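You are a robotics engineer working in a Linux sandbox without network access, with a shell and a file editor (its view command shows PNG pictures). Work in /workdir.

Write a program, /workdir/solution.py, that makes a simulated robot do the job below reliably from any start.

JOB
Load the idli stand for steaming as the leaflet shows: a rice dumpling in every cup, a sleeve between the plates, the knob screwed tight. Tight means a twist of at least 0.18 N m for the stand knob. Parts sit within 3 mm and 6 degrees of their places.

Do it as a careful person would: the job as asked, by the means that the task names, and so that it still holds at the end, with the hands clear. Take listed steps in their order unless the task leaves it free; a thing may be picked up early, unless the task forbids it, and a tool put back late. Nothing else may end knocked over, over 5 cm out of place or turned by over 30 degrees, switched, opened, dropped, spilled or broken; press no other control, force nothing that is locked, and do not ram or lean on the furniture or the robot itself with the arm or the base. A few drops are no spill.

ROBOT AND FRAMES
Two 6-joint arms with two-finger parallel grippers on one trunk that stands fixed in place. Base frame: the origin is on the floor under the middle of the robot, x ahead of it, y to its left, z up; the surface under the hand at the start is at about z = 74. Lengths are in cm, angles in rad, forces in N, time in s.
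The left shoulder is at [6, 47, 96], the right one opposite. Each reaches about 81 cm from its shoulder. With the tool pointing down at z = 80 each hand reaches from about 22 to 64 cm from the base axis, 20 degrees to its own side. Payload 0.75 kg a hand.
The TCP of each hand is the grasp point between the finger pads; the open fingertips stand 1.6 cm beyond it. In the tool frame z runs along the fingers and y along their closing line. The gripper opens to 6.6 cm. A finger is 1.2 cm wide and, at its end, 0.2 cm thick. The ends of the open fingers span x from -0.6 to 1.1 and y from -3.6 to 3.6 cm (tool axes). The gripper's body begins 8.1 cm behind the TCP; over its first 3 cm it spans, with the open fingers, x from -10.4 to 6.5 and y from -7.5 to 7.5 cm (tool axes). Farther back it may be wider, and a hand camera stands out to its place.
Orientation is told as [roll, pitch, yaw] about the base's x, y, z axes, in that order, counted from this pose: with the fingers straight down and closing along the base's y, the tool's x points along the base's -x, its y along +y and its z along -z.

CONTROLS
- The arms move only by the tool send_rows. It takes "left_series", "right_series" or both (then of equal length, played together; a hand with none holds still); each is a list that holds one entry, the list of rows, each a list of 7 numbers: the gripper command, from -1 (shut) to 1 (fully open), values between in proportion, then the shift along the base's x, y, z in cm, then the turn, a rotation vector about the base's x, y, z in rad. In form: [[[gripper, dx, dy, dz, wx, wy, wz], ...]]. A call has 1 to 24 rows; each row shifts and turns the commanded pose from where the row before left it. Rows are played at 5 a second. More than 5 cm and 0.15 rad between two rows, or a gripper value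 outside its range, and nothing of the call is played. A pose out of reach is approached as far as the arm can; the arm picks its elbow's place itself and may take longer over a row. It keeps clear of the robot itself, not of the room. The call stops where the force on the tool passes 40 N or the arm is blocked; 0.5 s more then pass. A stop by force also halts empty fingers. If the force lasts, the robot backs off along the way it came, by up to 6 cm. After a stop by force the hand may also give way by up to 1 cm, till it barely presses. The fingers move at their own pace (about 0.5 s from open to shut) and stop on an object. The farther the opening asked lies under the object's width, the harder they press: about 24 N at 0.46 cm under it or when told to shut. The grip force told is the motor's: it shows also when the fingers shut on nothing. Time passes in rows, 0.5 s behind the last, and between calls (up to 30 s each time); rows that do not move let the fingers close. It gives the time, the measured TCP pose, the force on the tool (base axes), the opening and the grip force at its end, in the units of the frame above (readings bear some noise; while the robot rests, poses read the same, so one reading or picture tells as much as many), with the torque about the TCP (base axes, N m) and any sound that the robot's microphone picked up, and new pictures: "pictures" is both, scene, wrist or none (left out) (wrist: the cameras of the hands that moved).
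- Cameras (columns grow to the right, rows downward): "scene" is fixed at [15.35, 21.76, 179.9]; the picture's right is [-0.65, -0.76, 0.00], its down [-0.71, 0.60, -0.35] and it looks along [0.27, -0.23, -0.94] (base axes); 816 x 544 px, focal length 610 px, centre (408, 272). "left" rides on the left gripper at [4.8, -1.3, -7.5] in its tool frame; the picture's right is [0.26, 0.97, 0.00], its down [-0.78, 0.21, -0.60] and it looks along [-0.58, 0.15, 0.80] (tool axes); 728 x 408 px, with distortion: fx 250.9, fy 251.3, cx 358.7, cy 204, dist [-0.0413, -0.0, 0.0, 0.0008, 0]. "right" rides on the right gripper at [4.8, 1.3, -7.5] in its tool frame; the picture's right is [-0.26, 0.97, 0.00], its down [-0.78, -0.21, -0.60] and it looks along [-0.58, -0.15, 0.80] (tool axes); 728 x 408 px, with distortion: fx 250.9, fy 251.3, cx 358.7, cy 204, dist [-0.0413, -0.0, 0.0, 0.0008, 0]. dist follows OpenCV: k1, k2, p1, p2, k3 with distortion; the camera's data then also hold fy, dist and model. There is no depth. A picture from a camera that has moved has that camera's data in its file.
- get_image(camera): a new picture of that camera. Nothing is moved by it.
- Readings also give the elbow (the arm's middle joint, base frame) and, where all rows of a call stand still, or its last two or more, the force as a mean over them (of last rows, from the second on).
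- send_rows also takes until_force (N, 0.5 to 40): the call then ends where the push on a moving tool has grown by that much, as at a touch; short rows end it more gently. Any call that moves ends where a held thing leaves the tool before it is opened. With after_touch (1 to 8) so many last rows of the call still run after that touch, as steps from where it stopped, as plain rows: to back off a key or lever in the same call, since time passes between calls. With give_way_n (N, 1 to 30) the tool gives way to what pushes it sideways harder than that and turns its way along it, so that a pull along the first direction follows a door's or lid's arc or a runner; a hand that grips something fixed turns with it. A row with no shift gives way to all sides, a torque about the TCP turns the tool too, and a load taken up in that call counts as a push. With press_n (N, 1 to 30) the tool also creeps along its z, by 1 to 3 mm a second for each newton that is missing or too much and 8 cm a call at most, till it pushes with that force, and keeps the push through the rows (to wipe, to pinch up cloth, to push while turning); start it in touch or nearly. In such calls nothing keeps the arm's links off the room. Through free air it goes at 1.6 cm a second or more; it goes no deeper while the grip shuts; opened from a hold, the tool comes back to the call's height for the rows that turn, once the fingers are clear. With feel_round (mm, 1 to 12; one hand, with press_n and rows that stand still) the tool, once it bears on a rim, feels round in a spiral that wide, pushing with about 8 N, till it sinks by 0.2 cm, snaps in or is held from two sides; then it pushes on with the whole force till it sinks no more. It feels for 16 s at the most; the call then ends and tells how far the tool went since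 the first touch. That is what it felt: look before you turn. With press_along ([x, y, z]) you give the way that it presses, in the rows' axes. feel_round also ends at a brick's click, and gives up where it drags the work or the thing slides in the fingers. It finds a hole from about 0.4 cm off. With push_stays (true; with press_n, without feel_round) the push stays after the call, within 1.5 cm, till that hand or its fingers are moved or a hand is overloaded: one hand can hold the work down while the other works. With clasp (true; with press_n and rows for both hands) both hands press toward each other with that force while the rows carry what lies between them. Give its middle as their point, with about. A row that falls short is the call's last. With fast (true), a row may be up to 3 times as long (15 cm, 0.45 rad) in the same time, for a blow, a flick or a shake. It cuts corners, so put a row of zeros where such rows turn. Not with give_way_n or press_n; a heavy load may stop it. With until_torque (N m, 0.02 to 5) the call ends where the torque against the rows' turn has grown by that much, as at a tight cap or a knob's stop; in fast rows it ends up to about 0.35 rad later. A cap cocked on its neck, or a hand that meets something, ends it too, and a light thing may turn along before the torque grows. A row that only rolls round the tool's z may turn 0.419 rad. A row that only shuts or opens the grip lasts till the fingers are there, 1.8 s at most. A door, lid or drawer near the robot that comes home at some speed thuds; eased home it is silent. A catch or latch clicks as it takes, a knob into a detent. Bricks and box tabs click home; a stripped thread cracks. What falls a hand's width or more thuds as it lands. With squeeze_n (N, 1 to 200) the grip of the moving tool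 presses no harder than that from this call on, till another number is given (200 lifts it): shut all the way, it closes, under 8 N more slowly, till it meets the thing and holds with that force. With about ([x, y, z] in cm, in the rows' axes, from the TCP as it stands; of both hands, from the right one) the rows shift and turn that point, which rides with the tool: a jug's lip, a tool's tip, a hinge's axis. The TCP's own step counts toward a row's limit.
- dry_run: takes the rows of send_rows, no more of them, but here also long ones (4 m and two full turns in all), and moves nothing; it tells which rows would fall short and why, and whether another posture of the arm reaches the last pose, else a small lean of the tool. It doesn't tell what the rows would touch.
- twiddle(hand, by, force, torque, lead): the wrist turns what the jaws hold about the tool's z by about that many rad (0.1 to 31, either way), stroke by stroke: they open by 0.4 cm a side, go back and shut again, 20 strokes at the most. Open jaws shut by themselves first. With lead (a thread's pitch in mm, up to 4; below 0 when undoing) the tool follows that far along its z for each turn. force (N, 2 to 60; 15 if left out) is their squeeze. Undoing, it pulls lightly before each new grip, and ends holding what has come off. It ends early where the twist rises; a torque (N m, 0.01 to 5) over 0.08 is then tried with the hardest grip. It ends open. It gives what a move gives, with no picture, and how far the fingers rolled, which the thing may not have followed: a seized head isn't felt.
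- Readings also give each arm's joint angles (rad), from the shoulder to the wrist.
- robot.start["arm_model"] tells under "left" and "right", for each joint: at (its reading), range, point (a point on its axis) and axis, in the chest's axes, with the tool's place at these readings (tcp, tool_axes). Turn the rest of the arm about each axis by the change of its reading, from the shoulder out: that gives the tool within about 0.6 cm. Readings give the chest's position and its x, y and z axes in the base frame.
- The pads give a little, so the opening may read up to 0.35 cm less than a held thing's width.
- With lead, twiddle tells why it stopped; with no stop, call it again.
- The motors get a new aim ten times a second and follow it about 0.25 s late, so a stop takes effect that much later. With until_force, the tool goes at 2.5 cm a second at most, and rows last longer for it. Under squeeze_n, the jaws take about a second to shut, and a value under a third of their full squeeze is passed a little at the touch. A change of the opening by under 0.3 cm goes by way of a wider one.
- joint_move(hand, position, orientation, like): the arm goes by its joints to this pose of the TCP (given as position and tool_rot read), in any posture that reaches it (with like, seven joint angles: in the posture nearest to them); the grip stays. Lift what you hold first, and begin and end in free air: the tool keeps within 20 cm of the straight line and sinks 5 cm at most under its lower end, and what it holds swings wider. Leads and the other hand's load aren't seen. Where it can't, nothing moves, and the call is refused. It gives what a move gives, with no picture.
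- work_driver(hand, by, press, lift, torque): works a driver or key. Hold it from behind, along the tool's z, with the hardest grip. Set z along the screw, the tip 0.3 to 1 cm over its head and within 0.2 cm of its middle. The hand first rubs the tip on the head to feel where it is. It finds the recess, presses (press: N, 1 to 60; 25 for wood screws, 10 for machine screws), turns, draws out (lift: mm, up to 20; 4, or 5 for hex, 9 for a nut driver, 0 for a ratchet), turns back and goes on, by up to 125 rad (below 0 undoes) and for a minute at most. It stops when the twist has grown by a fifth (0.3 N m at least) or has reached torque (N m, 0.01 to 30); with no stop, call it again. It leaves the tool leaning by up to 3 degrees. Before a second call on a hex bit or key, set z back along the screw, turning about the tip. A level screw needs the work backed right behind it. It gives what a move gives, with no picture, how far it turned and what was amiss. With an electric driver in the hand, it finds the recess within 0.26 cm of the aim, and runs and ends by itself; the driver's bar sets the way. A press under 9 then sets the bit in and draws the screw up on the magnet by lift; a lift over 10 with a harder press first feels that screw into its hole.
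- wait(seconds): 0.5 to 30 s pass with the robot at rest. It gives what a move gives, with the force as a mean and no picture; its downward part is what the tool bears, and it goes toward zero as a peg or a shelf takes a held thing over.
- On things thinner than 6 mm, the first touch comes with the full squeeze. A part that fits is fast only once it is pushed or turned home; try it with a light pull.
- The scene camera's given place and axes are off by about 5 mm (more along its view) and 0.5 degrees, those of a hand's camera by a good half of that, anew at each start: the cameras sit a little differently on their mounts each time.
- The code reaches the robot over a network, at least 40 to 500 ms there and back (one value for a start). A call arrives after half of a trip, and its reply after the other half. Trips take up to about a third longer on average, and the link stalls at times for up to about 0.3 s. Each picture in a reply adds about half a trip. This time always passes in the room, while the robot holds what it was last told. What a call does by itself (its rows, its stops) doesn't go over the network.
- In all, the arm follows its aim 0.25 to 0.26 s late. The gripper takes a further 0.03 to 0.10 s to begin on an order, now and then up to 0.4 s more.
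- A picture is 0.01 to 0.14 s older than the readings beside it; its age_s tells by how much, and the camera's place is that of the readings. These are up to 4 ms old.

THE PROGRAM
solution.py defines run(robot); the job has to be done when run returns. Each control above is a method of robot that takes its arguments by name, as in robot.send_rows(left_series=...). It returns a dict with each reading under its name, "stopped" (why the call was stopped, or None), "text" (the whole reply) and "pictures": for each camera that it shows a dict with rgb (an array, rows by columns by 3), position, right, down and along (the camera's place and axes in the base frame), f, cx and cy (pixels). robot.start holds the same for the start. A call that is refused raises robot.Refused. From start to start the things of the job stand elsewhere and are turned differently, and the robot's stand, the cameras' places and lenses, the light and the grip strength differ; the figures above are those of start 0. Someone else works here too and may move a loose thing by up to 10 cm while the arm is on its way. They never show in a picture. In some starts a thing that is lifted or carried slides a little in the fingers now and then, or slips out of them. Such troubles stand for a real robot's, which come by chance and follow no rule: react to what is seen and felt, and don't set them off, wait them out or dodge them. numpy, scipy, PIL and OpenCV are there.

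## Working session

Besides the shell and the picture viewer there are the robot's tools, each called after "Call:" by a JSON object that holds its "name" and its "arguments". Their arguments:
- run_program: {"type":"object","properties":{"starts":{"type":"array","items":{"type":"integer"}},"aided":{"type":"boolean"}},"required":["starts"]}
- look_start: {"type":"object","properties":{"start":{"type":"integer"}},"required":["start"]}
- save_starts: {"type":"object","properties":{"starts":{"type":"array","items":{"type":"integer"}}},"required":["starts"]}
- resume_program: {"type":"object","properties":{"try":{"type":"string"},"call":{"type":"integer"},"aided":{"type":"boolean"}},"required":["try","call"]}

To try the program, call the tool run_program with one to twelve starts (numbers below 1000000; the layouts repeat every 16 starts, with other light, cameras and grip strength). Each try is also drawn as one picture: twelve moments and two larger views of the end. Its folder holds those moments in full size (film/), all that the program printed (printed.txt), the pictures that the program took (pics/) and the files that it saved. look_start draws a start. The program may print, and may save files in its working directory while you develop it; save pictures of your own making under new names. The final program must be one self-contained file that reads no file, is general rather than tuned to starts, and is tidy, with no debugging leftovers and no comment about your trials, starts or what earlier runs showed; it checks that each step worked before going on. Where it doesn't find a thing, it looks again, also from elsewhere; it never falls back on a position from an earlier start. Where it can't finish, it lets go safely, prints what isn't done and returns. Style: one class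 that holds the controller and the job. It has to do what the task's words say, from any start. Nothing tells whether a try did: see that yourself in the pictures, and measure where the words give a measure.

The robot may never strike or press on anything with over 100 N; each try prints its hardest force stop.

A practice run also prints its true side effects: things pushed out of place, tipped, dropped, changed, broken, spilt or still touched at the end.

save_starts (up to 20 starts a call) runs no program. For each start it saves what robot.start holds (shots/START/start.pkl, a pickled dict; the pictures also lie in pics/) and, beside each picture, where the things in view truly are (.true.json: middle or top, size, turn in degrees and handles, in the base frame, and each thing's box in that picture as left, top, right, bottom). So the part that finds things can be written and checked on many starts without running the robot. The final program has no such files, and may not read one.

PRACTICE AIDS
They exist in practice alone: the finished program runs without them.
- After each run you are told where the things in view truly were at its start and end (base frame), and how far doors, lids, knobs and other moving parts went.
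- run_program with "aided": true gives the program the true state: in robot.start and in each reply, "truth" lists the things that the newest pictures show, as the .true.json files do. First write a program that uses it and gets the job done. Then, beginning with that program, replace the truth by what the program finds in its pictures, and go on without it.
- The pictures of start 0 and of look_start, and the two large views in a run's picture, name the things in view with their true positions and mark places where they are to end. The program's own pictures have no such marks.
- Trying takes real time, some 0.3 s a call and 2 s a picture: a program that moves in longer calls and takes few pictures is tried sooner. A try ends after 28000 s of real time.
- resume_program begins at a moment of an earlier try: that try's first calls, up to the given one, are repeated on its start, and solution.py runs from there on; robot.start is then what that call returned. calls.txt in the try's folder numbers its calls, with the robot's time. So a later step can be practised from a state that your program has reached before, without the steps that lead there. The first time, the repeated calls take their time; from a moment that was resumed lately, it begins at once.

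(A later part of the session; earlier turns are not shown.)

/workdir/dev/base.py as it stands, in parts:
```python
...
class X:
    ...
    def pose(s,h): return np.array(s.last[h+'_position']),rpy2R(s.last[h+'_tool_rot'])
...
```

Call:
{"name": "run_program", "arguments": {"starts": [2,3,4,5,6,7,8,9,10,11], "aided": true}}

```text
start 2: the program ran to its end; ended at 416 s after 202 calls; force stops 0; side effects: none; picture: runs/025_start2/film.png
truly, at the start (base frame, cm): idli stand middle [54.6, 6.6, 82.2], turned -108.0 degrees; idli plate middle [48.5, 42.5, 76.5], turned 90.0 degrees; rice dumpling middle [43.4, -9.5, 76.6], turned 86.0 degrees; rice dumpling middle [43.3, -16.0, 76.6], turned 136.0 degrees; rice dumpling middle [42.6, -22.3, 76.6], turned -174.0 degrees; rice dumpling middle [42.5, -28.7, 76.6], turned -124.0 degrees; spacer sleeve middle [64.4, -12.3, 75.8], turned 86.0 degrees; idli plate middle [48.5, 25.5, 76.5], turned 107.0 degrees; rice dumpling middle [49.9, -10.3, 76.6], turned 106.0 degrees; rice dumpling middle [49.8, -16.7, 76.6], turned 156.0 degrees; rice dumpling middle [49.1, -23.0, 76.6], turned -154.0 degrees; rice dumpling middle [49.0, -29.4, 76.6], turned -104.0 degrees; spacer sleeve middle [63.9, -17.8, 75.8], turned 12.0 degrees; idli plate middle [62.7, 34.0, 76.5], turned 124.0 degrees; rice dumpling middle [56.4, -11.0, 76.6], turned 126.0 degrees; rice dumpling middle [56.3, -17.4, 76.6], turned 176.0 degrees
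truly, at the end (base frame, cm): idli stand middle [54.6, 6.6, 82.2], turned -108.0 degrees; idli plate middle [48.5, 42.5, 76.5], turned 90.0 degrees; rice dumpling middle [43.4, -9.5, 76.6], turned 86.0 degrees; rice dumpling middle [43.3, -15.9, 76.6], turned 136.0 degrees; rice dumpling middle [42.6, -22.4, 76.6], turned -174.0 degrees; rice dumpling middle [42.5, -28.7, 76.6], turned -124.0 degrees; spacer sleeve middle [64.4, -12.3, 75.8], turned 86.0 degrees; idli plate middle [48.5, 25.5, 76.5], turned 107.0 degrees; rice dumpling middle [49.9, -10.3, 76.6], turned 106.0 degrees; rice dumpling middle [49.8, -16.7, 76.6], turned 156.0 degrees; rice dumpling middle [49.1, -23.0, 76.6], turned -154.0 degrees; rice dumpling middle [49.0, -29.4, 76.6], turned -104.0 degrees; spacer sleeve middle [30.1, -21.9, 74.9], turned -102.0 degrees; idli plate middle [62.7, 34.0, 76.5], turned 124.0 degrees; rice dumpling middle [56.4, -11.0, 76.6], turned 126.0 degrees; rice dumpling middle [56.3, -17.4, 76.6], turned 176.0 degrees
#126 Trouble the knob is not where it was
#153 Trouble the knob slipped out of the fingers

start 3: the program ran to its end; ended at 563 s after 254 calls; force stops 0; side effects: none; picture: runs/025_start3/film.png
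truly, at the start (base frame, cm): idli stand middle [54.5, 15.3, 82.2], turned -64.0 degrees; idli plate middle [48.5, 52.5, 76.5], turned 90.0 degrees; rice dumpling middle [44.5, -3.4, 76.6], turned 91.0 degrees; rice dumpling middle [44.9, -9.8, 76.6], turned 141.0 degrees; rice dumpling middle [44.7, -16.2, 76.6], turned -169.0 degrees; rice dumpling middle [45.1, -22.6, 76.6], turned -119.0 degrees; spacer sleeve middle [65.6, -4.4, 75.8], turned 91.0 degrees; idli plate middle [48.5, 35.5, 76.5], turned 107.0 degrees; rice dumpling middle [51.0, -3.5, 76.6], turned 111.0 degrees; rice dumpling middle [51.4, -9.9, 76.6], turned 161.0 degrees; rice dumpling middle [51.2, -16.3, 76.6], turned -149.0 degrees; rice dumpling middle [51.6, -22.7, 76.6], turned -99.0 degrees; spacer sleeve middle [65.7, -11.4, 75.8], turned 91.0 degrees; idli plate middle [62.7, 44.0, 76.5], turned 124.0 degrees; rice dumpling middle [57.5, -3.7, 76.6], turned 131.0 degrees; rice dumpling middle [57.9, -10.1, 76.6], turned -179.0 degrees
truly, at the end (base frame, cm): idli stand middle [54.5, 15.3, 82.2], turned -64.0 degrees; idli plate middle [48.5, 52.5, 76.5], turned 90.0 degrees; rice dumpling middle [44.5, -3.4, 76.6], turned 91.0 degrees; rice dumpling middle [45.0, -9.5, 76.6], turned 144.0 degrees; rice dumpling middle [44.7, -16.3, 76.6], turned -169.0 degrees; rice dumpling middle [45.1, -22.6, 76.6], turned -119.0 degrees; spacer sleeve middle [65.6, -4.4, 75.8], turned 91.0 degrees; idli plate middle [48.5, 35.5, 76.5], turned 107.0 degrees; rice dumpling middle [51.0, -3.5, 76.6], turned 111.0 degrees; rice dumpling middle [51.4, -9.6, 76.6], turned 168.0 degrees; rice dumpling middle [51.2, -16.3, 76.6], turned -149.0 degrees; rice dumpling middle [51.6, -22.7, 76.6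], turned -99.0 degrees; spacer sleeve middle [29.8, -21.5, 74.9], turned 42.0 degrees; idli plate middle [62.7, 44.0, 76.5], turned 124.0 degrees; rice dumpling middle [57.5, -3.7, 76.6], turned 131.0 degrees; rice dumpling middle [57.9, -10.1, 76.6], turned -179.0 degrees
#254 END ['run', 'fetch', '<lambda>', 'seek', 'f', 'search', 'views', 'follow', 'play', 'send', 'call', 'f'] TimeoutError('cap')

start 4: the program ran to its end; ended at 485 s after 231 calls; force stops 0; side effects: none; picture: runs/025_start4/film.png
truly, at the start (base frame, cm): idli stand middle [53.1, 6.3, 82.2], turned -90.0 degrees; idli plate middle [48.5, 42.5, 76.5], turned 90.0 degrees; rice dumpling middle [43.5, -9.5, 76.6], turned 91.0 degrees; rice dumpling middle [43.9, -15.9, 76.6], turned 141.0 degrees; rice dumpling middle [43.7, -22.3, 76.6], turned -169.0 degrees; rice dumpling middle [44.2, -28.7, 76.6], turned -119.0 degrees; spacer sleeve middle [63.9, -8.6, 75.8], turned 133.0 degrees; idli plate middle [48.5, 25.5, 76.5], turned 107.0 degrees; rice dumpling middle [50.0, -9.7, 76.6], turned 111.0 degrees; rice dumpling middle [50.4, -16.1, 76.6], turned 161.0 degrees; rice dumpling middle [50.3, -22.5, 76.6], turned -149.0 degrees; rice dumpling middle [50.7, -28.9, 76.6], turned -99.0 degrees; spacer sleeve middle [64.8, -17.5, 75.8], turned 91.0 degrees; idli plate middle [62.7, 34.0, 76.5], turned 124.0 degrees; rice dumpling middle [56.5, -9.9, 76.6], turned 131.0 degrees; rice dumpling middle [56.9, -16.3, 76.6], turned -179.0 degrees
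truly, at the end (base frame, cm): idli stand middle [53.1, 6.3, 82.2], turned -90.0 degrees; idli plate middle [48.5, 42.5, 76.5], turned 90.0 degrees; rice dumpling middle [43.5, -9.5, 76.6], turned 91.0 degrees; rice dumpling middle [43.9, -15.8, 76.6], turned 141.0 degrees; rice dumpling middle [44.4, -22.4, 76.6], turned -180.0 degrees; rice dumpling middle [44.2, -28.7, 76.6], turned -119.0 degrees; spacer sleeve middle [63.9, -8.6, 75.8], turned 133.0 degrees; idli plate middle [48.5, 25.5, 76.5], turned 107.0 degrees; rice dumpling middle [50.0, -9.7, 76.6], turned 111.0 degrees; rice dumpling middle [50.5, -16.1, 76.6], turned 161.0 degrees; rice dumpling middle [50.3, -22.5, 76.6], turned -149.0 degrees; rice dumpling middle [50.7, -28.9, 76.6], turned -99.0 degrees; spacer sleeve middle [30.0, -21.8, 74.9], turned -71.0 degrees; idli plate middle [62.7, 34.0, 76.5], turned 124.0 degrees; rice dumpling middle [56.6, -9.9, 76.6], turned 131.0 degrees; rice dumpling middle [57.0, -16.3, 76.6], turned -179.0 degrees
#70 Trouble the right arm was stopped
#179 Trouble the knob is not where it was

start 5: the program ran to its end; ended at 566 s after 254 calls; force stops 0; side effects: none; picture: runs/025_start5/film.png
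truly, at the start (base frame, cm): idli stand middle [55.1, 14.2, 82.2], turned -66.0 degrees; idli plate middle [48.5, 52.5, 76.5], turned 90.0 degrees; rice dumpling middle [43.3, -1.4, 76.6], turned 89.0 degrees; rice dumpling middle [43.5, -7.8, 76.6], turned 139.0 degrees; rice dumpling middle [43.1, -14.2, 76.6], turned -171.0 degrees; rice dumpling middle [43.2, -20.6, 76.6], turned -121.0 degrees; spacer sleeve middle [64.3, -3.2, 75.8], turned 89.0 degrees; idli plate middle [48.5, 35.5, 76.5], turned 107.0 degrees; rice dumpling middle [49.8, -1.8, 76.6], turned 109.0 degrees; rice dumpling middle [50.0, -8.2, 76.6], turned 159.0 degrees; rice dumpling middle [49.6, -14.6, 76.6], turned -151.0 degrees; rice dumpling middle [49.7, -21.0, 76.6], turned -101.0 degrees; spacer sleeve middle [64.2, -10.2, 75.8], turned 89.0 degrees; idli plate middle [62.7, 44.0, 76.5], turned 124.0 degrees; rice dumpling middle [56.3, -2.3, 76.6], turned 129.0 degrees; rice dumpling middle [56.5, -8.7, 76.6], turned 179.0 degrees
truly, at the end (base frame, cm): idli stand middle [55.1, 14.2, 82.2], turned -66.0 degrees; idli plate middle [48.5, 52.5, 76.5], turned 90.0 degrees; rice dumpling middle [43.3, -1.4, 76.6], turned 89.0 degrees; rice dumpling middle [43.5, -7.8, 76.6], turned 139.0 degrees; rice dumpling middle [43.1, -14.2, 76.6], turned -171.0 degrees; rice dumpling middle [43.2, -20.6, 76.6], turned -121.0 degrees; spacer sleeve middle [64.3, -3.2, 75.8], turned 89.0 degrees; idli plate middle [48.5, 35.5, 76.5], turned 107.0 degrees; rice dumpling middle [49.8, -1.8, 76.6], turned 109.0 degrees; rice dumpling middle [50.0, -8.2, 76.6], turned 159.0 degrees; rice dumpling middle [49.5, -14.6, 76.6], turned -151.0 degrees; rice dumpling middle [49.7, -21.0, 76.6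], turned -101.0 degrees; spacer sleeve middle [29.8, -21.7, 74.9], turned -11.0 degrees; idli plate middle [62.7, 44.0, 76.5], turned 124.0 degrees; rice dumpling middle [56.3, -2.3, 76.6], turned 129.0 degrees; rice dumpling middle [56.5, -8.7, 76.6], turned 179.0 degrees
#254 END ['run', 'fetch', '<lambda>', 'seek', 'f', 'search', 'views', 'follow', 'play', 'send', 'call', 'f'] TimeoutError('cap')

start 6: the program ran to its end; ended at 293 s after 168 calls; force stops 0; side effects: none; picture: runs/025_start6/film.png
truly, at the start (base frame, cm): idli stand middle [52.5, 11.4, 82.2], turned -85.0 degrees; idli plate middle [48.5, 47.5, 76.5], turned 90.0 degrees; rice dumpling middle [42.7, -4.7, 76.6], turned -173.0 degrees; rice dumpling middle [44.0, -11.1, 76.6], turned 139.0 degrees; rice dumpling middle [43.6, -17.5, 76.6], turned -171.0 degrees; rice dumpling middle [43.7, -23.9, 76.6], turned -121.0 degrees; spacer sleeve middle [64.9, -6.5, 75.8], turned 89.0 degrees; idli plate middle [48.5, 30.5, 76.5], turned 107.0 degrees; rice dumpling middle [50.3, -5.1, 76.6], turned 109.0 degrees; rice dumpling middle [50.5, -11.5, 76.6], turned 159.0 degrees; rice dumpling middle [50.0, -17.9, 76.6], turned -151.0 degrees; rice dumpling middle [50.2, -24.3, 76.6], turned -101.0 degrees; spacer sleeve middle [64.7, -13.5, 75.8], turned 89.0 degrees; idli plate middle [62.7, 39.0, 76.5], turned 124.0 degrees; rice dumpling middle [56.8, -5.6, 76.6], turned 129.0 degrees; rice dumpling middle [57.0, -12.0, 76.6], turned 179.0 degrees
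truly, at the end (base frame, cm): idli stand middle [52.5, 11.4, 82.2], turned -85.0 degrees; idli plate middle [48.5, 47.5, 76.5], turned 90.0 degrees; rice dumpling middle [42.7, -4.7, 76.6], turned -173.0 degrees; rice dumpling middle [44.0, -11.1, 76.6], turned 139.0 degrees; rice dumpling middle [43.6, -17.5, 76.6], turned -171.0 degrees; rice dumpling middle [43.7, -23.9, 76.6], turned -121.0 degrees; spacer sleeve middle [64.9, -6.5, 75.8], turned 89.0 degrees; idli plate middle [48.5, 30.5, 76.5], turned 107.0 degrees; rice dumpling middle [50.3, -5.1, 76.6], turned 109.0 degrees; rice dumpling middle [50.5, -11.5, 76.6], turned 159.0 degrees; rice dumpling middle [50.0, -17.9, 76.6], turned -151.0 degrees; rice dumpling middle [50.2, -24.3, 76.6], turned -101.0 degrees; spacer sleeve middle [29.7, -21.7, 74.9], turned 58.0 degrees; idli plate middle [62.7, 39.0, 76.5], turned 124.0 degrees; rice dumpling middle [56.8, -5.6, 76.6], turned 129.0 degrees; rice dumpling middle [57.0, -12.0, 76.6], turned 179.0 degrees

start 7: the program ran to its end; ended at 564 s after 223 calls; force stops 0; side effects: none; picture: runs/025_start7/film.png
truly, at the start (base frame, cm): idli stand middle [60.0, 5.9, 82.2], turned -106.0 degrees; idli plate middle [48.5, 42.5, 76.5], turned 90.0 degrees; rice dumpling middle [43.5, -10.3, 76.6], turned 94.0 degrees; rice dumpling middle [44.2, -16.7, 76.6], turned 144.0 degrees; rice dumpling middle [44.3, -23.1, 76.6], turned -166.0 degrees; rice dumpling middle [45.1, -29.4, 76.6], turned -116.0 degrees; spacer sleeve middle [64.6, -10.3, 75.8], turned 94.0 degrees; idli plate middle [48.5, 25.5, 76.5], turned 107.0 degrees; rice dumpling middle [50.0, -10.2, 76.6], turned 114.0 degrees; rice dumpling middle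 [50.7, -16.5, 76.6], turned 164.0 degrees; rice dumpling middle [50.9, -22.9, 76.6], turned -146.0 degrees; rice dumpling middle [51.6, -29.3, 76.6], turned -96.0 degrees; spacer sleeve middle [63.4, -17.7, 75.8], turned -82.0 degrees; idli plate middle [62.7, 34.0, 76.5], turned 124.0 degrees; rice dumpling middle [56.5, -10.0, 76.6], turned 134.0 degrees; rice dumpling middle [57.2, -16.4, 76.6], turned -176.0 degrees
truly, at the end (base frame, cm): idli stand middle [60.0, 5.9, 82.2], turned -106.0 degrees; idli plate middle [48.5, 42.5, 76.5], turned 90.0 degrees; rice dumpling middle [43.5, -10.3, 76.6], turned 94.0 degrees; rice dumpling middle [44.2, -16.7, 76.6], turned 144.0 degrees; rice dumpling middle [44.3, -23.1, 76.6], turned -166.0 degrees; rice dumpling middle [45.1, -29.4, 76.6], turned -116.0 degrees; spacer sleeve middle [30.3, -21.7, 74.9], turned -73.0 degrees; idli plate middle [48.5, 25.5, 76.5], turned 107.0 degrees; rice dumpling middle [50.0, -10.2, 76.6], turned 114.0 degrees; rice dumpling middle [50.7, -16.5, 76.6], turned 164.0 degrees; rice dumpling middle [50.9, -22.9, 76.6], turned -146.0 degrees; rice dumpling middle [51.6, -29.3, 76.6], turned -96.0 degrees; spacer sleeve middle [60.2, -17.7, 76.3], turned 25.0 degrees; idli plate middle [62.7, 34.0, 76.5], turned 124.0 degrees; rice dumpling middle [56.5, -10.0, 76.6], turned 134.0 degrees; rice dumpling middle [57.2, -16.3, 76.6], turned -174.0 degrees
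#223 END ['run', 'fetch', '<lambda>', 'seek', 'f', 'search', 'views', 'follow', 'play', 'send', 'call', 'f'] TimeoutError('cap')

start 8: the program ran to its end; ended at 347 s after 164 calls; force stops 0; side effects: none; picture: runs/025_start8/film.png
truly, at the start (base frame, cm): idli stand middle [55.6, 3.1, 82.2], turned -103.0 degrees; idli plate middle [48.5, 42.5, 76.5], turned 90.0 degrees; rice dumpling middle [43.9, -12.7, 76.6], turned 86.0 degrees; rice dumpling middle [43.8, -19.1, 76.6], turned 136.0 degrees; rice dumpling middle [43.0, -25.4, 76.6], turned -174.0 degrees; rice dumpling middle [41.8, -31.4, 76.6], turned 30.0 degrees; spacer sleeve middle [64.9, -15.6, 75.8], turned 86.0 degrees; idli plate middle [48.5, 25.5, 76.5], turned 107.0 degrees; rice dumpling middle [50.4, -13.4, 76.6], turned 106.0 degrees; rice dumpling middle [50.2, -19.9, 76.6], turned 156.0 degrees; rice dumpling middle [49.5, -26.2, 76.6], turned -154.0 degrees; rice dumpling middle [49.3, -32.6, 76.6], turned -104.0 degrees; spacer sleeve middle [64.4, -22.6, 75.8], turned 86.0 degrees; idli plate middle [62.7, 34.0, 76.5], turned 124.0 degrees; rice dumpling middle [56.9, -14.2, 76.6], turned 126.0 degrees; rice dumpling middle [56.7, -20.6, 76.6], turned 176.0 degrees
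truly, at the end (base frame, cm): idli stand middle [55.6, 3.1, 82.2], turned -103.0 degrees; idli plate middle [48.5, 42.5, 76.5], turned 90.0 degrees; rice dumpling middle [43.9, -12.6, 76.6], turned 85.0 degrees; rice dumpling middle [43.8, -19.1, 76.6], turned 133.0 degrees; rice dumpling middle [43.0, -25.4, 76.6], turned -174.0 degrees; rice dumpling middle [41.8, -31.4, 76.6], turned 30.0 degrees; spacer sleeve middle [30.4, -22.0, 74.9], turned 98.0 degrees; idli plate middle [48.5, 25.5, 76.5], turned 107.0 degrees; rice dumpling middle [50.7, -13.2, 76.6], turned 102.0 degrees; rice dumpling middle [50.3, -19.9, 76.6], turned 156.0 degrees; rice dumpling middle [49.5, -26.2, 76.6], turned -154.0 degrees; rice dumpling middle [49.3, -32.6, 76.6], turned -104.0 degrees; spacer sleeve middle [64.4, -22.6, 75.8], turned 86.0 degrees; idli plate middle [62.7, 34.0, 76.5], turned 124.0 degrees; rice dumpling middle [56.9, -14.2, 76.6], turned 126.0 degrees; rice dumpling middle [56.7, -20.6, 76.6], turned 176.0 degrees
#152 Trouble the knob is not where it was
#156 Trouble a pose is out of reach
#160 Trouble a pose is out of reach
#164 Trouble a pose is out of reach

start 9: the program ran to its end; ended at 343 s after 219 calls; force stops 4, the hardest at 44 N; side effects: none; picture: runs/025_start9/film.png
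truly, at the start (base frame, cm): idli stand middle [53.2, 7.1, 82.2], turned -76.0 degrees; idli plate middle [48.5, 42.5, 76.5], turned 90.0 degrees; rice dumpling middle [44.2, -9.1, 76.6], turned 88.0 degrees; rice dumpling middle [44.2, -15.5, 76.6], turned 138.0 degrees; rice dumpling middle [43.7, -21.9, 76.6], turned -172.0 degrees; rice dumpling middle [43.7, -28.3, 76.6], turned -122.0 degrees; spacer sleeve middle [65.2, -11.3, 75.8], turned 88.0 degrees; idli plate middle [48.5, 25.5, 76.5], turned 107.0 degrees; rice dumpling middle [50.7, -9.6, 76.6], turned 108.0 degrees; rice dumpling middle [50.7, -16.0, 76.6], turned 158.0 degrees; rice dumpling middle [50.2, -22.4, 76.6], turned -152.0 degrees; rice dumpling middle [50.2, -28.8, 76.6], turned -102.0 degrees; spacer sleeve middle [64.9, -18.3, 75.8], turned 88.0 degrees; idli plate middle [62.7, 34.0, 76.5], turned 124.0 degrees; rice dumpling middle [57.2, -10.2, 76.6], turned 128.0 degrees; rice dumpling middle [57.2, -16.6, 76.6], turned 178.0 degrees
truly, at the end (base frame, cm): idli stand middle [53.2, 7.1, 82.2], turned -76.0 degrees; idli plate middle [48.5, 42.5, 76.5], turned 90.0 degrees; rice dumpling middle [44.2, -9.1, 76.6], turned 88.0 degrees; rice dumpling middle [44.3, -15.5, 76.6], turned 138.0 degrees; rice dumpling middle [43.7, -21.9, 76.6], turned -172.0 degrees; rice dumpling middle [43.7, -28.3, 76.6], turned -122.0 degrees; spacer sleeve middle [65.2, -11.3, 75.8], turned 88.0 degrees; idli plate middle [48.5, 25.5, 76.5], turned 107.0 degrees; rice dumpling middle [50.7, -9.6, 76.6], turned 108.0 degrees; rice dumpling middle [50.7, -16.0, 76.6], turned 157.0 degrees; rice dumpling middle [50.2, -22.4, 76.6], turned -152.0 degrees; rice dumpling middle [50.2, -28.8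, 76.6], turned -102.0 degrees; spacer sleeve middle [54.8, -22.0, 75.9], turned 146.0 degrees; idli plate middle [62.7, 34.0, 76.5], turned 124.0 degrees; rice dumpling middle [57.2, -10.2, 76.6], turned 128.0 degrees; rice dumpling middle [57.2, -16.6, 76.6], turned 178.0 degrees
#69 Trouble the right arm was stopped
#94 Trouble the dumpling finds nothing to rest on
#107 Trouble the dumpling finds nothing to rest on
#120 Trouble the dumpling finds nothing to rest on
#135 Trouble the right arm was stopped
#143 Trouble the right arm was stopped
#151 Trouble the right arm was stopped
#167 Trouble the knob is not where it was

start 10: the program ran to its end; ended at 377 s after 224 calls; force stops 0; side effects: is dumpling9 is still touched; picture: runs/025_start10/film.png
truly, at the start (base frame, cm): idli stand middle [54.5, 9.9, 82.2], turned -79.0 degrees; idli plate middle [48.5, 47.5, 76.5], turned 90.0 degrees; rice dumpling middle [43.3, -6.0, 76.6], turned 89.0 degrees; rice dumpling middle [43.5, -12.4, 76.6], turned 139.0 degrees; rice dumpling middle [43.2, -18.8, 76.6], turned -171.0 degrees; rice dumpling middle [43.4, -25.2, 76.6], turned -121.0 degrees; spacer sleeve middle [64.4, -7.7, 75.8], turned 89.0 degrees; idli plate middle [48.5, 30.5, 76.5], turned 107.0 degrees; rice dumpling middle [49.8, -6.4, 76.6], turned 109.0 degrees; rice dumpling middle [50.0, -12.8, 76.6], turned 159.0 degrees; rice dumpling middle [49.6, -19.2, 76.6], turned -151.0 degrees; rice dumpling middle [49.9, -25.6, 76.6], turned -101.0 degrees; spacer sleeve middle [62.9, -16.2, 75.8], turned 174.0 degrees; idli plate middle [62.7, 39.0, 76.5], turned 124.0 degrees; rice dumpling middle [56.3, -6.8, 76.6], turned 129.0 degrees; rice dumpling middle [56.5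, -13.2, 76.6], turned 179.0 degrees
truly, at the end (base frame, cm): idli stand middle [54.5, 9.9, 82.2], turned -79.0 degrees; idli plate middle [48.5, 47.5, 76.5], turned 90.0 degrees; rice dumpling middle [43.3, -6.0, 76.6], turned 89.0 degrees; rice dumpling middle [43.5, -12.4, 76.6], turned 139.0 degrees; rice dumpling middle [43.2, -18.8, 76.6], turned -171.0 degrees; rice dumpling middle [43.4, -25.2, 76.6], turned -121.0 degrees; spacer sleeve middle [30.2, -34.0, 74.9], turned -68.0 degrees; idli plate middle [48.5, 30.5, 76.5], turned 107.0 degrees; rice dumpling middle [30.2, -21.9, 75.7], turned -141.0 degrees; rice dumpling middle [49.9, -13.2, 76.6], turned 159.0 degrees; rice dumpling middle [49.6, -19.2, 76.6], turned -151.0 degrees; rice dumpling middle [49.9, -25.6, 76.6], turned -101.0 degrees; spacer sleeve middle [62.9, -16.2, 75.8], turned 174.0 degrees; idli plate middle [62.7, 39.0, 76.5], turned 124.0 degrees; rice dumpling middle [57.2, -6.3, 76.6], turned 130.0 degrees; rice dumpling middle [33.1, -27.8, 75.7], turned -32.0 degrees
#185 Trouble the dumpling finds nothing to rest on
#198 Trouble the dumpling finds nothing to rest on
#211 Trouble the dumpling finds nothing to rest on
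#224 Trouble the dumpling finds nothing to rest on

start 11: the program ran to its end; ended at 566 s after 242 calls; force stops 0; side effects: none; picture: runs/025_start11/film.png
truly, at the start (base frame, cm): idli stand middle [61.3, 5.3, 82.2], turned -99.0 degrees; idli plate middle [48.5, 42.5, 76.5], turned 90.0 degrees; rice dumpling middle [42.7, -10.8, 76.6], turned 93.0 degrees; rice dumpling middle [43.4, -17.2, 76.6], turned 143.0 degrees; rice dumpling middle [43.5, -23.6, 76.6], turned -167.0 degrees; rice dumpling middle [44.2, -30.0, 76.6], turned -117.0 degrees; spacer sleeve middle [63.9, -11.0, 75.8], turned 93.0 degrees; idli plate middle [48.5, 25.5, 76.5], turned 107.0 degrees; rice dumpling middle [49.2, -10.7, 76.6], turned 113.0 degrees; rice dumpling middle [49.9, -17.1, 76.6], turned 163.0 degrees; rice dumpling middle [50.0, -23.5, 76.6], turned -147.0 degrees; rice dumpling middle [50.7, -29.9, 76.6], turned -97.0 degrees; spacer sleeve middle [64.3, -18.0, 75.8], turned 93.0 degrees; idli plate middle [62.7, 34.0, 76.5], turned 124.0 degrees; rice dumpling middle [55.8, -10.7, 76.6], turned 133.0 degrees; rice dumpling middle [56.4, -17.0, 76.6], turned -177.0 degrees
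truly, at the end (base frame, cm): idli stand middle [61.3, 5.3, 82.2], turned -99.0 degrees; idli plate middle [48.5, 42.5, 76.5], turned 90.0 degrees; rice dumpling middle [30.5, -21.7, 75.7], turned 177.0 degrees; rice dumpling middle [43.4, -17.4, 76.6], turned 144.0 degrees; rice dumpling middle [43.5, -23.6, 76.6], turned -167.0 degrees; rice dumpling middle [44.2, -30.0, 76.6], turned -117.0 degrees; spacer sleeve middle [63.9, -11.0, 75.8], turned 93.0 degrees; idli plate middle [48.5, 25.5, 76.5], turned 107.0 degrees; rice dumpling middle [49.2, -10.7, 76.6], turned 113.0 degrees; rice dumpling middle [49.9, -17.1, 76.6], turned 163.0 degrees; rice dumpling middle [50.0, -23.5, 76.6], turned -147.0 degrees; rice dumpling middle [50.7, -29.9, 76.6], turned -97.0 degrees; spacer sleeve middle [41.6, -12.3, 75.9], turned -101.0 degrees; idli plate middle [62.7, 34.0, 76.5], turned 124.0 degrees; rice dumpling middle [55.8, -10.7, 76.6], turned 133.0 degrees; rice dumpling middle [56.4, -17.0, 76.6], turned -177.0 degrees
#79 Trouble the dumpling finds nothing to rest on
#92 Trouble the dumpling finds nothing to rest on
#105 Trouble the dumpling finds nothing to rest on
#118 Trouble the dumpling finds nothing to rest on
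#137 Trouble the knob is not where it was
#242 END ['run', 'fetch', '<lambda>', 'seek', 'f', 'search', 'views', 'look', 'f'] TimeoutError('cap')
```

```bash
cd /workdir; cat > dev/lg.sh <<'E'
#!/bin/bash
grep -v "^T " runs/$1/log.txt | sed 's/array(//g; s/, \[0., 0., 1.\])//g; s/spacer //g; s/; the commanded pose.*//; s/  */ /g' | cut -c1-${2:-260}
E
chmod +x dev/lg.sh; for s in 2 4 6 8; do echo "--- $s"; dev/lg.sh 025_start$s 230 | tail -n +6 | grep -v "^== .*recover\|heard: thud\|^after"; done
```

```text
--- 2
DROP sleeve [ 42.47 -15.94 89.87]
 searched #59 t=131 [ 42.47 -15.94 89.87] True [('knob', [ 63.37, -27.59, 74.81])), ('sleeve', [ 64.27, -12.11, 74.85])), ('sleeve', [ 38.72, -19.15, 74.92]))] missing [0, 0, 0, 0, 0]
 #62 sleeve [ 38.72 -19.15 74.92] ('d', [-0.09, 0.02, -0.11], 'q 0.95 seen 1.00', [-0.3, -0.3, -0.0])
 took t=149.8 sleeve [ 38.63 -19.13 74.81] yaw -35 tilt 42 w 2.08 [(38.9, -19.1, 78.7, -33.0, 180)]
 #69 sleeve [ 38.66 -19.06 77.73] ('d', [0.01, -0.0, -0.07], 'q 0.95 seen 0.52', [-0.7, -0.5, 0.6])
FETCHED sleeve 149.8 [-0.01 0.01 1. ] [('sleeve', [64.4, -12.3, 75.8], 86.0, 0), ('sleeve', [38.8, -19.1, 78.7], -33.0, 180)]
 set aside #78 sleeve [ 30. -22. 74.] [(30.1, -21.9, 74.9, -102.0, 180)]
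== #78 t=164 drop knob
 #82 knob [ 63.37 -27.59 74.81] ('d', [-0.01, 0.03, -0.14], 'q 0.90 seen 1.00', [-0.1, 0.0, -0.0])
 took t=182.8 knob [ 63.36 -27.57 74.67] yaw 15 tilt 15 w 2.98 []
 set aside #98 knob [ 30. -34. 74.] []
 #101 knob [ 30. -34. 74.] ('d', [0.23, -0.01, -0.1], 'q 0.86 seen 1.00', [0.1, -0.0, -0.0])
 took t=213.8 knob [ 30.23 -34.01 73.9 ] yaw 0 tilt 0 w 3.0 []
DROP knob [ 42.76 -16.22 91.76]
 searched #123 t=248 [ 42.76 -16.22 91.76] True [('sleeve', [ 64.27, -12.11, 74.85])), ('sleeve', [ 30., -22., 74.])), ('knob', [ 41.83, -18.75, 74.15]))] missing [0, 0, 0, 0, 0]
 #126 knob [ 41.83 -18.75 74.15] None
Trouble the knob is not where it was
 searched #140 t=290 [ 41.83 -18.75 74.15] True [('sleeve', [ 64.27, -12.11, 74.85])), ('sleeve', [ 30., -22., 74.])), ('knob', [ 41.63, -18.82, 74.82]))] missing [0, 0, 0, 0, 0]
 #143 knob [ 41.63 -18.82 74.82] ('d', [-0.04, -0.07, -0.0], 'q 0.81 seen 1.00', [0.0, -0.0, -0.0])
 took t=317.5 knob [ 41.59 -18.89 74.81] yaw 0 tilt 0 w 3.01 []
 #151 knob [ 41.52 -18.91 77.86] ('d', [0.01, 0.04, -0.18], 'q 0.98 seen 0.60', [-1.1, 0.2, 0.1])
FETCHED knob 317.5 [0. 0.02 1. ] [('sleeve', [64.4, -12.3, 75.8], 86.0, 0), ('sleeve', [30.1, -21.9, 74.9], -102.0, 180)]
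Trouble the knob slipped out of the fingers
 searched #167 t=350 [ 29.8 -33.96 74.94] True [('sleeve', [ 64.27, -12.11, 74.85])), ('sleeve', [ 30., -22., 74.])), ('knob', [ 30.07, -36.06, 75.3 ]), [-0.44, 0.86, 0.25]))] missing [0, 0, 0, 0, 0]
 #171 knob [ 30.07 -36.06 75.3 ] ('d', [0.0, 0.02, 0.05], 'q 0.84 seen 1.00', [-73.6, 45.2, 98.8])
 took t=373.2 knob [ 30.07 -36.04 75.35] yaw -63 tilt 21 w 2.98 []
 set aside #184 knob [ 30. -34. 74.] []
 #188 knob [ 30. -34. 74.] ('d', [-0.41, 0.07, -0.06], 'q 0.86 seen 1.00', [0.0, -0.1, -0.0])
 took t=404.2 knob [ 29.59 -33.93 73.94] yaw 0 tilt 0 w 2.96 []
 #193 knob [ 29.71 -33.81 77.05] ('d', [0.13, 0.05, -0.12], 'q 0.98 seen 0.58', [-0.5, 0.5, 0.2])
FETCHED knob 404.2 [0.01 0.01 1. ] [('sleeve', [64.4, -12.3, 75.8], 86.0, 0), ('sleeve', [30.1, -21.9, 74.9], -102.0, 180)]
 set aside #202 knob [ 30. -34. 74.] []
--- 4
 searched #59 t=135 [ 43.71 -15.49 89.66] True [('knob', [ 66.25, -26.84, 74.88])), ('sleeve', [64.07, -8.43, 74.89])), ('sleeve', [ 44.38, -19.45, 75.92]), [-0.24, 0.97, 0.03]))] missing [0, 0, 0, 0, 0]
 #62 sleeve [ 44.38 -19.45 75.92] ('d', [-0.02, -0.03, 0.04], 'q 0.87 seen 1.00', [-77.4, 62.9, 78.5])
 took t=157.5 sleeve [ 44.36 -19.48 75.97] yaw 104 tilt 21 w 1.95 [(43.9, -18.8, 78.6, 15.0, 90)]
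 #70 send_rows stopped in row 13 (right hand): the held thing left the tool
 SLIP 160.9 [20.81, 25.24, 101.48] [34.36, -21.28, 78.32]
Trouble the right arm was stopped
 searched #86 t=194 [ 34. -21.78 78.12] True [('knob', [ 66.25, -26.84, 74.88])), ('sleeve', [64.07, -8.43, 74.89])), ('sleeve', [ 37.36, -19.3 , 74.03]))] missing [0, 0, 0, 0, 0]
 #89 sleeve [ 37.36 -19.3 74.03] ('d', [-0.03, -0.11, -0.23], 'q 0.89 seen 1.00', [-0.3, -0.2, -0.0])
 took t=214.7 sleeve [ 37.33 -19.4 73.8 ] yaw -49 tilt 42 w 2.02 [(37.7, -19.9, 77.4, -15.0, 1)]
 #97 sleeve [ 37.54 -19.75 76.37] ('d', [0.14, -0.21, -0.02], 'q 0.94 seen 0.53', [-1.4, -0.3, 0.2])
FETCHED sleeve 214.7 [-0.01 0.02 1. ] [('sleeve', [63.9, -8.6, 75.8], 133.0, 0), ('sleeve', [37.7, -19.9, 77.4], -15.0, 1)]
 set aside #107 sleeve [ 30. -22. 74.] [(30.0, -21.8, 74.9, -71.0, 0)]
== #107 t=230 drop knob
 #111 knob [ 66.25 -26.84 74.88] ('d', [-0.01, 0.08, -0.07], 'q 0.93 seen 1.00', [-0.1, -0.0, 0.0])
 took t=251.9 knob [ 66.23 -26.76 74.81] yaw 15 tilt 21 w 3.0 []
 set aside #127 knob [ 30. -34. 74.] []
 #130 knob [ 30. -34. 74.] ('d', [-0.02, -0.03, -0.09], 'q 0.86 seen 1.00', [0.0, -0.0, 0.0])
 took t=287.0 knob [ 29.98 -34.03 73.91] yaw 0 tilt 0 w 3.02 []
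DROP knob [ 35.36 -23.01 86.98]
 searched #155 t=320 [ 35.36 -23.01 86.98] True [('sleeve', [64.07, -8.43, 74.89])), ('sleeve', [ 30., -22., 74.])), ('knob', [ 40.97, -17.19, 77.81]), [-0.05, -0.04, -1. ]))] missing [0, 0, 0, 0, 0]
 #159 knob [ 40.97 -17.19 77.81] ('d', [-0.43, -0.32, 0.17], 'q 0.87 seen 1.00', [-0.0, -178.3, 2.0])
 took t=348.9 knob [ 40.54 -17.51 77.98] yaw 15 tilt 39 w 3.04 []
 set aside #175 knob [ 30. -34. 74.] []
 #179 knob [ 30. -34. 74.] None
Trouble the knob is not where it was
 searched #193 t=412 [ 30. -34. 74.] True [('sleeve', [64.07, -8.43, 74.89])), ('sleeve', [ 30., -22., 74.])), ('knob', [ 30.11, -33.87, 75.31]), [-0.57, -0.82, 0.09]))] missing [0, 0, 0, 0, 0]
 #196 knob [ 30.11 -33.87 75.31] ('d', [-0.1, -0.08, 0.64], 'q 0.76 seen 1.00', [91.8, 50.4, -92.2])
 took t=434.8 knob [ 30.01 -33.94 75.94] yaw 55 tilt 15 w 2.99 []
 set aside #210 knob [ 30. -34. 74.] []
 #214 knob [ 30. -34. 74.] ('d', [-0.57, -0.11, -0.07], 'q 0.85 seen 1.00', [0.1, -0.0, 0.0])
 took t=472.4 knob [ 29.43 -34.11 73.93] yaw 0 tilt 0 w 2.97 []
 #222 knob [ 29.58 -34.01 77.09] ('d', [0.06, -0.02, -0.12], 'q 0.98 seen 0.60', [-0.1, 0.6, 0.1])
FETCHED knob 472.4 [0.01 0. 1. ] [('sleeve', [63.9, -8.6, 75.8], 133.0, 0), ('sleeve', [30.0, -21.8, 74.9], -71.0, 0)]
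 set aside #231 knob [ 30. -34. 74.] []
--- 6
DROP sleeve [ 40.27 -15.71 91.45]
 searched #60 t=118 [ 40.27 -15.71 91.45] True [('knob', [ 63.01, -20.48, 74.71])), ('sleeve', [64.98, -6.5 , 74.85])), ('sleeve', [ 40.12, -15.78, 74.95]))] missing [0, 0, 0, 0, 0]
 #63 sleeve [ 40.12 -15.78 74.95] ('d', [-0.08, 0.13, -0.06], 'q 0.88 seen 1.00', [-0.2, -0.3, 0.0])
 took t=133.3 sleeve [ 40.04 -15.65 74.89] yaw -33 tilt 42 w 2.02 [(39.9, -15.9, 78.8, 116.0, 0)]
 #69 sleeve [ 39.99 -15.74 77.93] ('d', [0.08, -0.05, -0.1], 'q 0.96 seen 0.50', [-0.5, -0.7, -0.0])
FETCHED sleeve 133.3 [-0.01 0.01 1. ] [('sleeve', [64.9, -6.5, 75.8], 89.0, 0), ('sleeve', [39.9, -15.9, 78.8], 116.0, 0)]
 set aside #78 sleeve [ 30. -22. 74.] [(29.9, -21.7, 74.9, 48.0, 0)]
== #78 t=146 drop knob
 #82 knob [ 63.01 -20.48 74.71] ('d', [-0.07, -0.03, -0.11], 'q 0.93 seen 1.00', [-0.1, -0.0, 0.0])
 took t=164.3 knob [ 62.94 -20.51 74.6 ] yaw 30 tilt 21 w 3.07 []
 set aside #100 knob [ 30. -34. 74.] []
 #103 knob [ 30. -34. 74.] ('d', [0.08, -0.04, -0.08], 'q 0.88 seen 1.00', [-0.0, -0.0, -0.0])
 took t=196.5 knob [ 30.08 -34.04 73.92] yaw 0 tilt 0 w 3.0 []
DROP knob [ 42.12 -22.52 87.55]
 searched #128 t=229 [ 42.12 -22.52 87.55] True [('sleeve', [64.98, -6.5 , 74.85])), ('sleeve', [ 30., -22., 74.])), ('knob', [ 36.18, -14.41, 75.22]), [ 0.81, -0.5 , 0.3 ]))] missing [0, 0, 0, 0, 0]
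 #131 knob [ 36.18 -14.41 75.22] ('d', [0.07, 0.2, 0.04], 'q 0.73 seen 1.00', [20.9, 69.1, -27.9])
 took t=249.5 knob [ 36.25 -14.22 75.26] yaw 148 tilt 21 w 3.01 []
 set aside #146 knob [ 30. -34. 74.] []
 #150 knob [ 30. -34. 74.] ('d', [-0.18, -0.35, -0.08], 'q 0.88 seen 1.00', [0.0, -0.1, -0.0])
 took t=282.0 knob [ 29.82 -34.35 73.92] yaw 0 tilt 0 w 3.0 []
 #158 knob [ 29.97 -34.31 77. ] ('d', [0.01, -0.03, -0.12], 'q 0.98 seen 0.62', [-0.6, 1.4, -0.3])
FETCHED knob 282.0 [0.02 0.01 1. ] [('sleeve', [64.9, -6.5, 75.8], 89.0, 0), ('sleeve', [29.7, -21.7, 74.9], 58.0, 0)]
 set aside #168 knob [ 30. -34. 74.] []
--- 8
DROP sleeve [ 47.18 -15. 88.25]
 searched #62 t=144 [ 47.18 -15. 88.25] True [('knob', [ 63.54, -30.92, 74.78])), ('sleeve', [ 64.12, -22.47, 74.78])), ('sleeve', [ 47.97, -13.87, 74.07]))] missing [0, 0, 0, 0, 0]
 #65 sleeve [ 47.97 -13.87 74.07] ('d', [-0.22, -0.17, 0.7], 'q 0.86 seen 1.00', [-0.1, -0.0, 0.0])
 took t=164.7 sleeve [ 47.75 -14.04 74.77] yaw -165 tilt 3 w 2.04 [(47.9, -14.1, 78.9, -42.0, 179)]
 set aside #81 sleeve [ 30. -22. 74.] [(30.2, -22.1, 74.9, -22.0, 180)]
 #84 sleeve [ 30. -22. 74.] ('d', [0.12, -0.09, -0.01], 'q 0.79 seen 1.00', [0.1, 0.1, 0.0])
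 took t=198.4 sleeve [ 30.12 -22.09 73.99] yaw 136 tilt 42 w 1.93 [(30.2, -22.0, 77.9, -22.0, 180)]
 #92 sleeve [ 30.09 -22.02 76.97] ('d', [-0.0, 0.02, 0.01], 'q 0.83 seen 0.40', [0.1, 0.3, -0.1])
FETCHED sleeve 198.4 [ 0. -0. 1.] [('sleeve', [30.2, -22.0, 77.9], -22.0, 180), ('sleeve', [64.4, -22.6, 75.8], 86.0, 0)]
 set aside #103 sleeve [ 30. -22. 74.] [(30.4, -22.0, 74.9, 98.0, 180)]
== #103 t=224 drop knob
 #107 knob [ 63.54 -30.92 74.78] ('d', [0.06, -0.04, -0.22], 'q 0.92 seen 1.00', [-0.0, 0.1, 0.0])
 took t=239.9 knob [ 63.6 -30.95 74.56] yaw 15 tilt 15 w 3.01 []
 set aside #121 knob [ 30. -34. 74.] []
 #124 knob [ 30. -34. 74.] ('d', [0.04, 0.05, -0.1], 'q 0.87 seen 1.00', [0.1, -0.0, 0.0])
 took t=277.6 knob [ 30.04 -33.95 73.9 ] yaw 0 tilt 0 w 2.98 []
DROP knob [ 44.05 -12.59 94.23]
 searched #149 t=316 [ 44.05 -12.59 94.23] True [('sleeve', [ 64.12, -22.47, 74.78])), ('sleeve', [ 30., -22., 74.])), ('knob', [ 47.23, -17.88, 77.91]), [ 0.12, 0.05, -0.99]))] missing [0, 0, 0, 0, 0]
 #152 knob [ 47.23 -17.88 77.91] ('d', [-0.16, -0.24, 0.75], 'q 0.64 seen 1.00', [0.1, 173.4, 3.2])
Trouble the knob is not where it was
Trouble a pose is out of reach
Trouble a pose is out of reach
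Trouble a pose is out of reach
```

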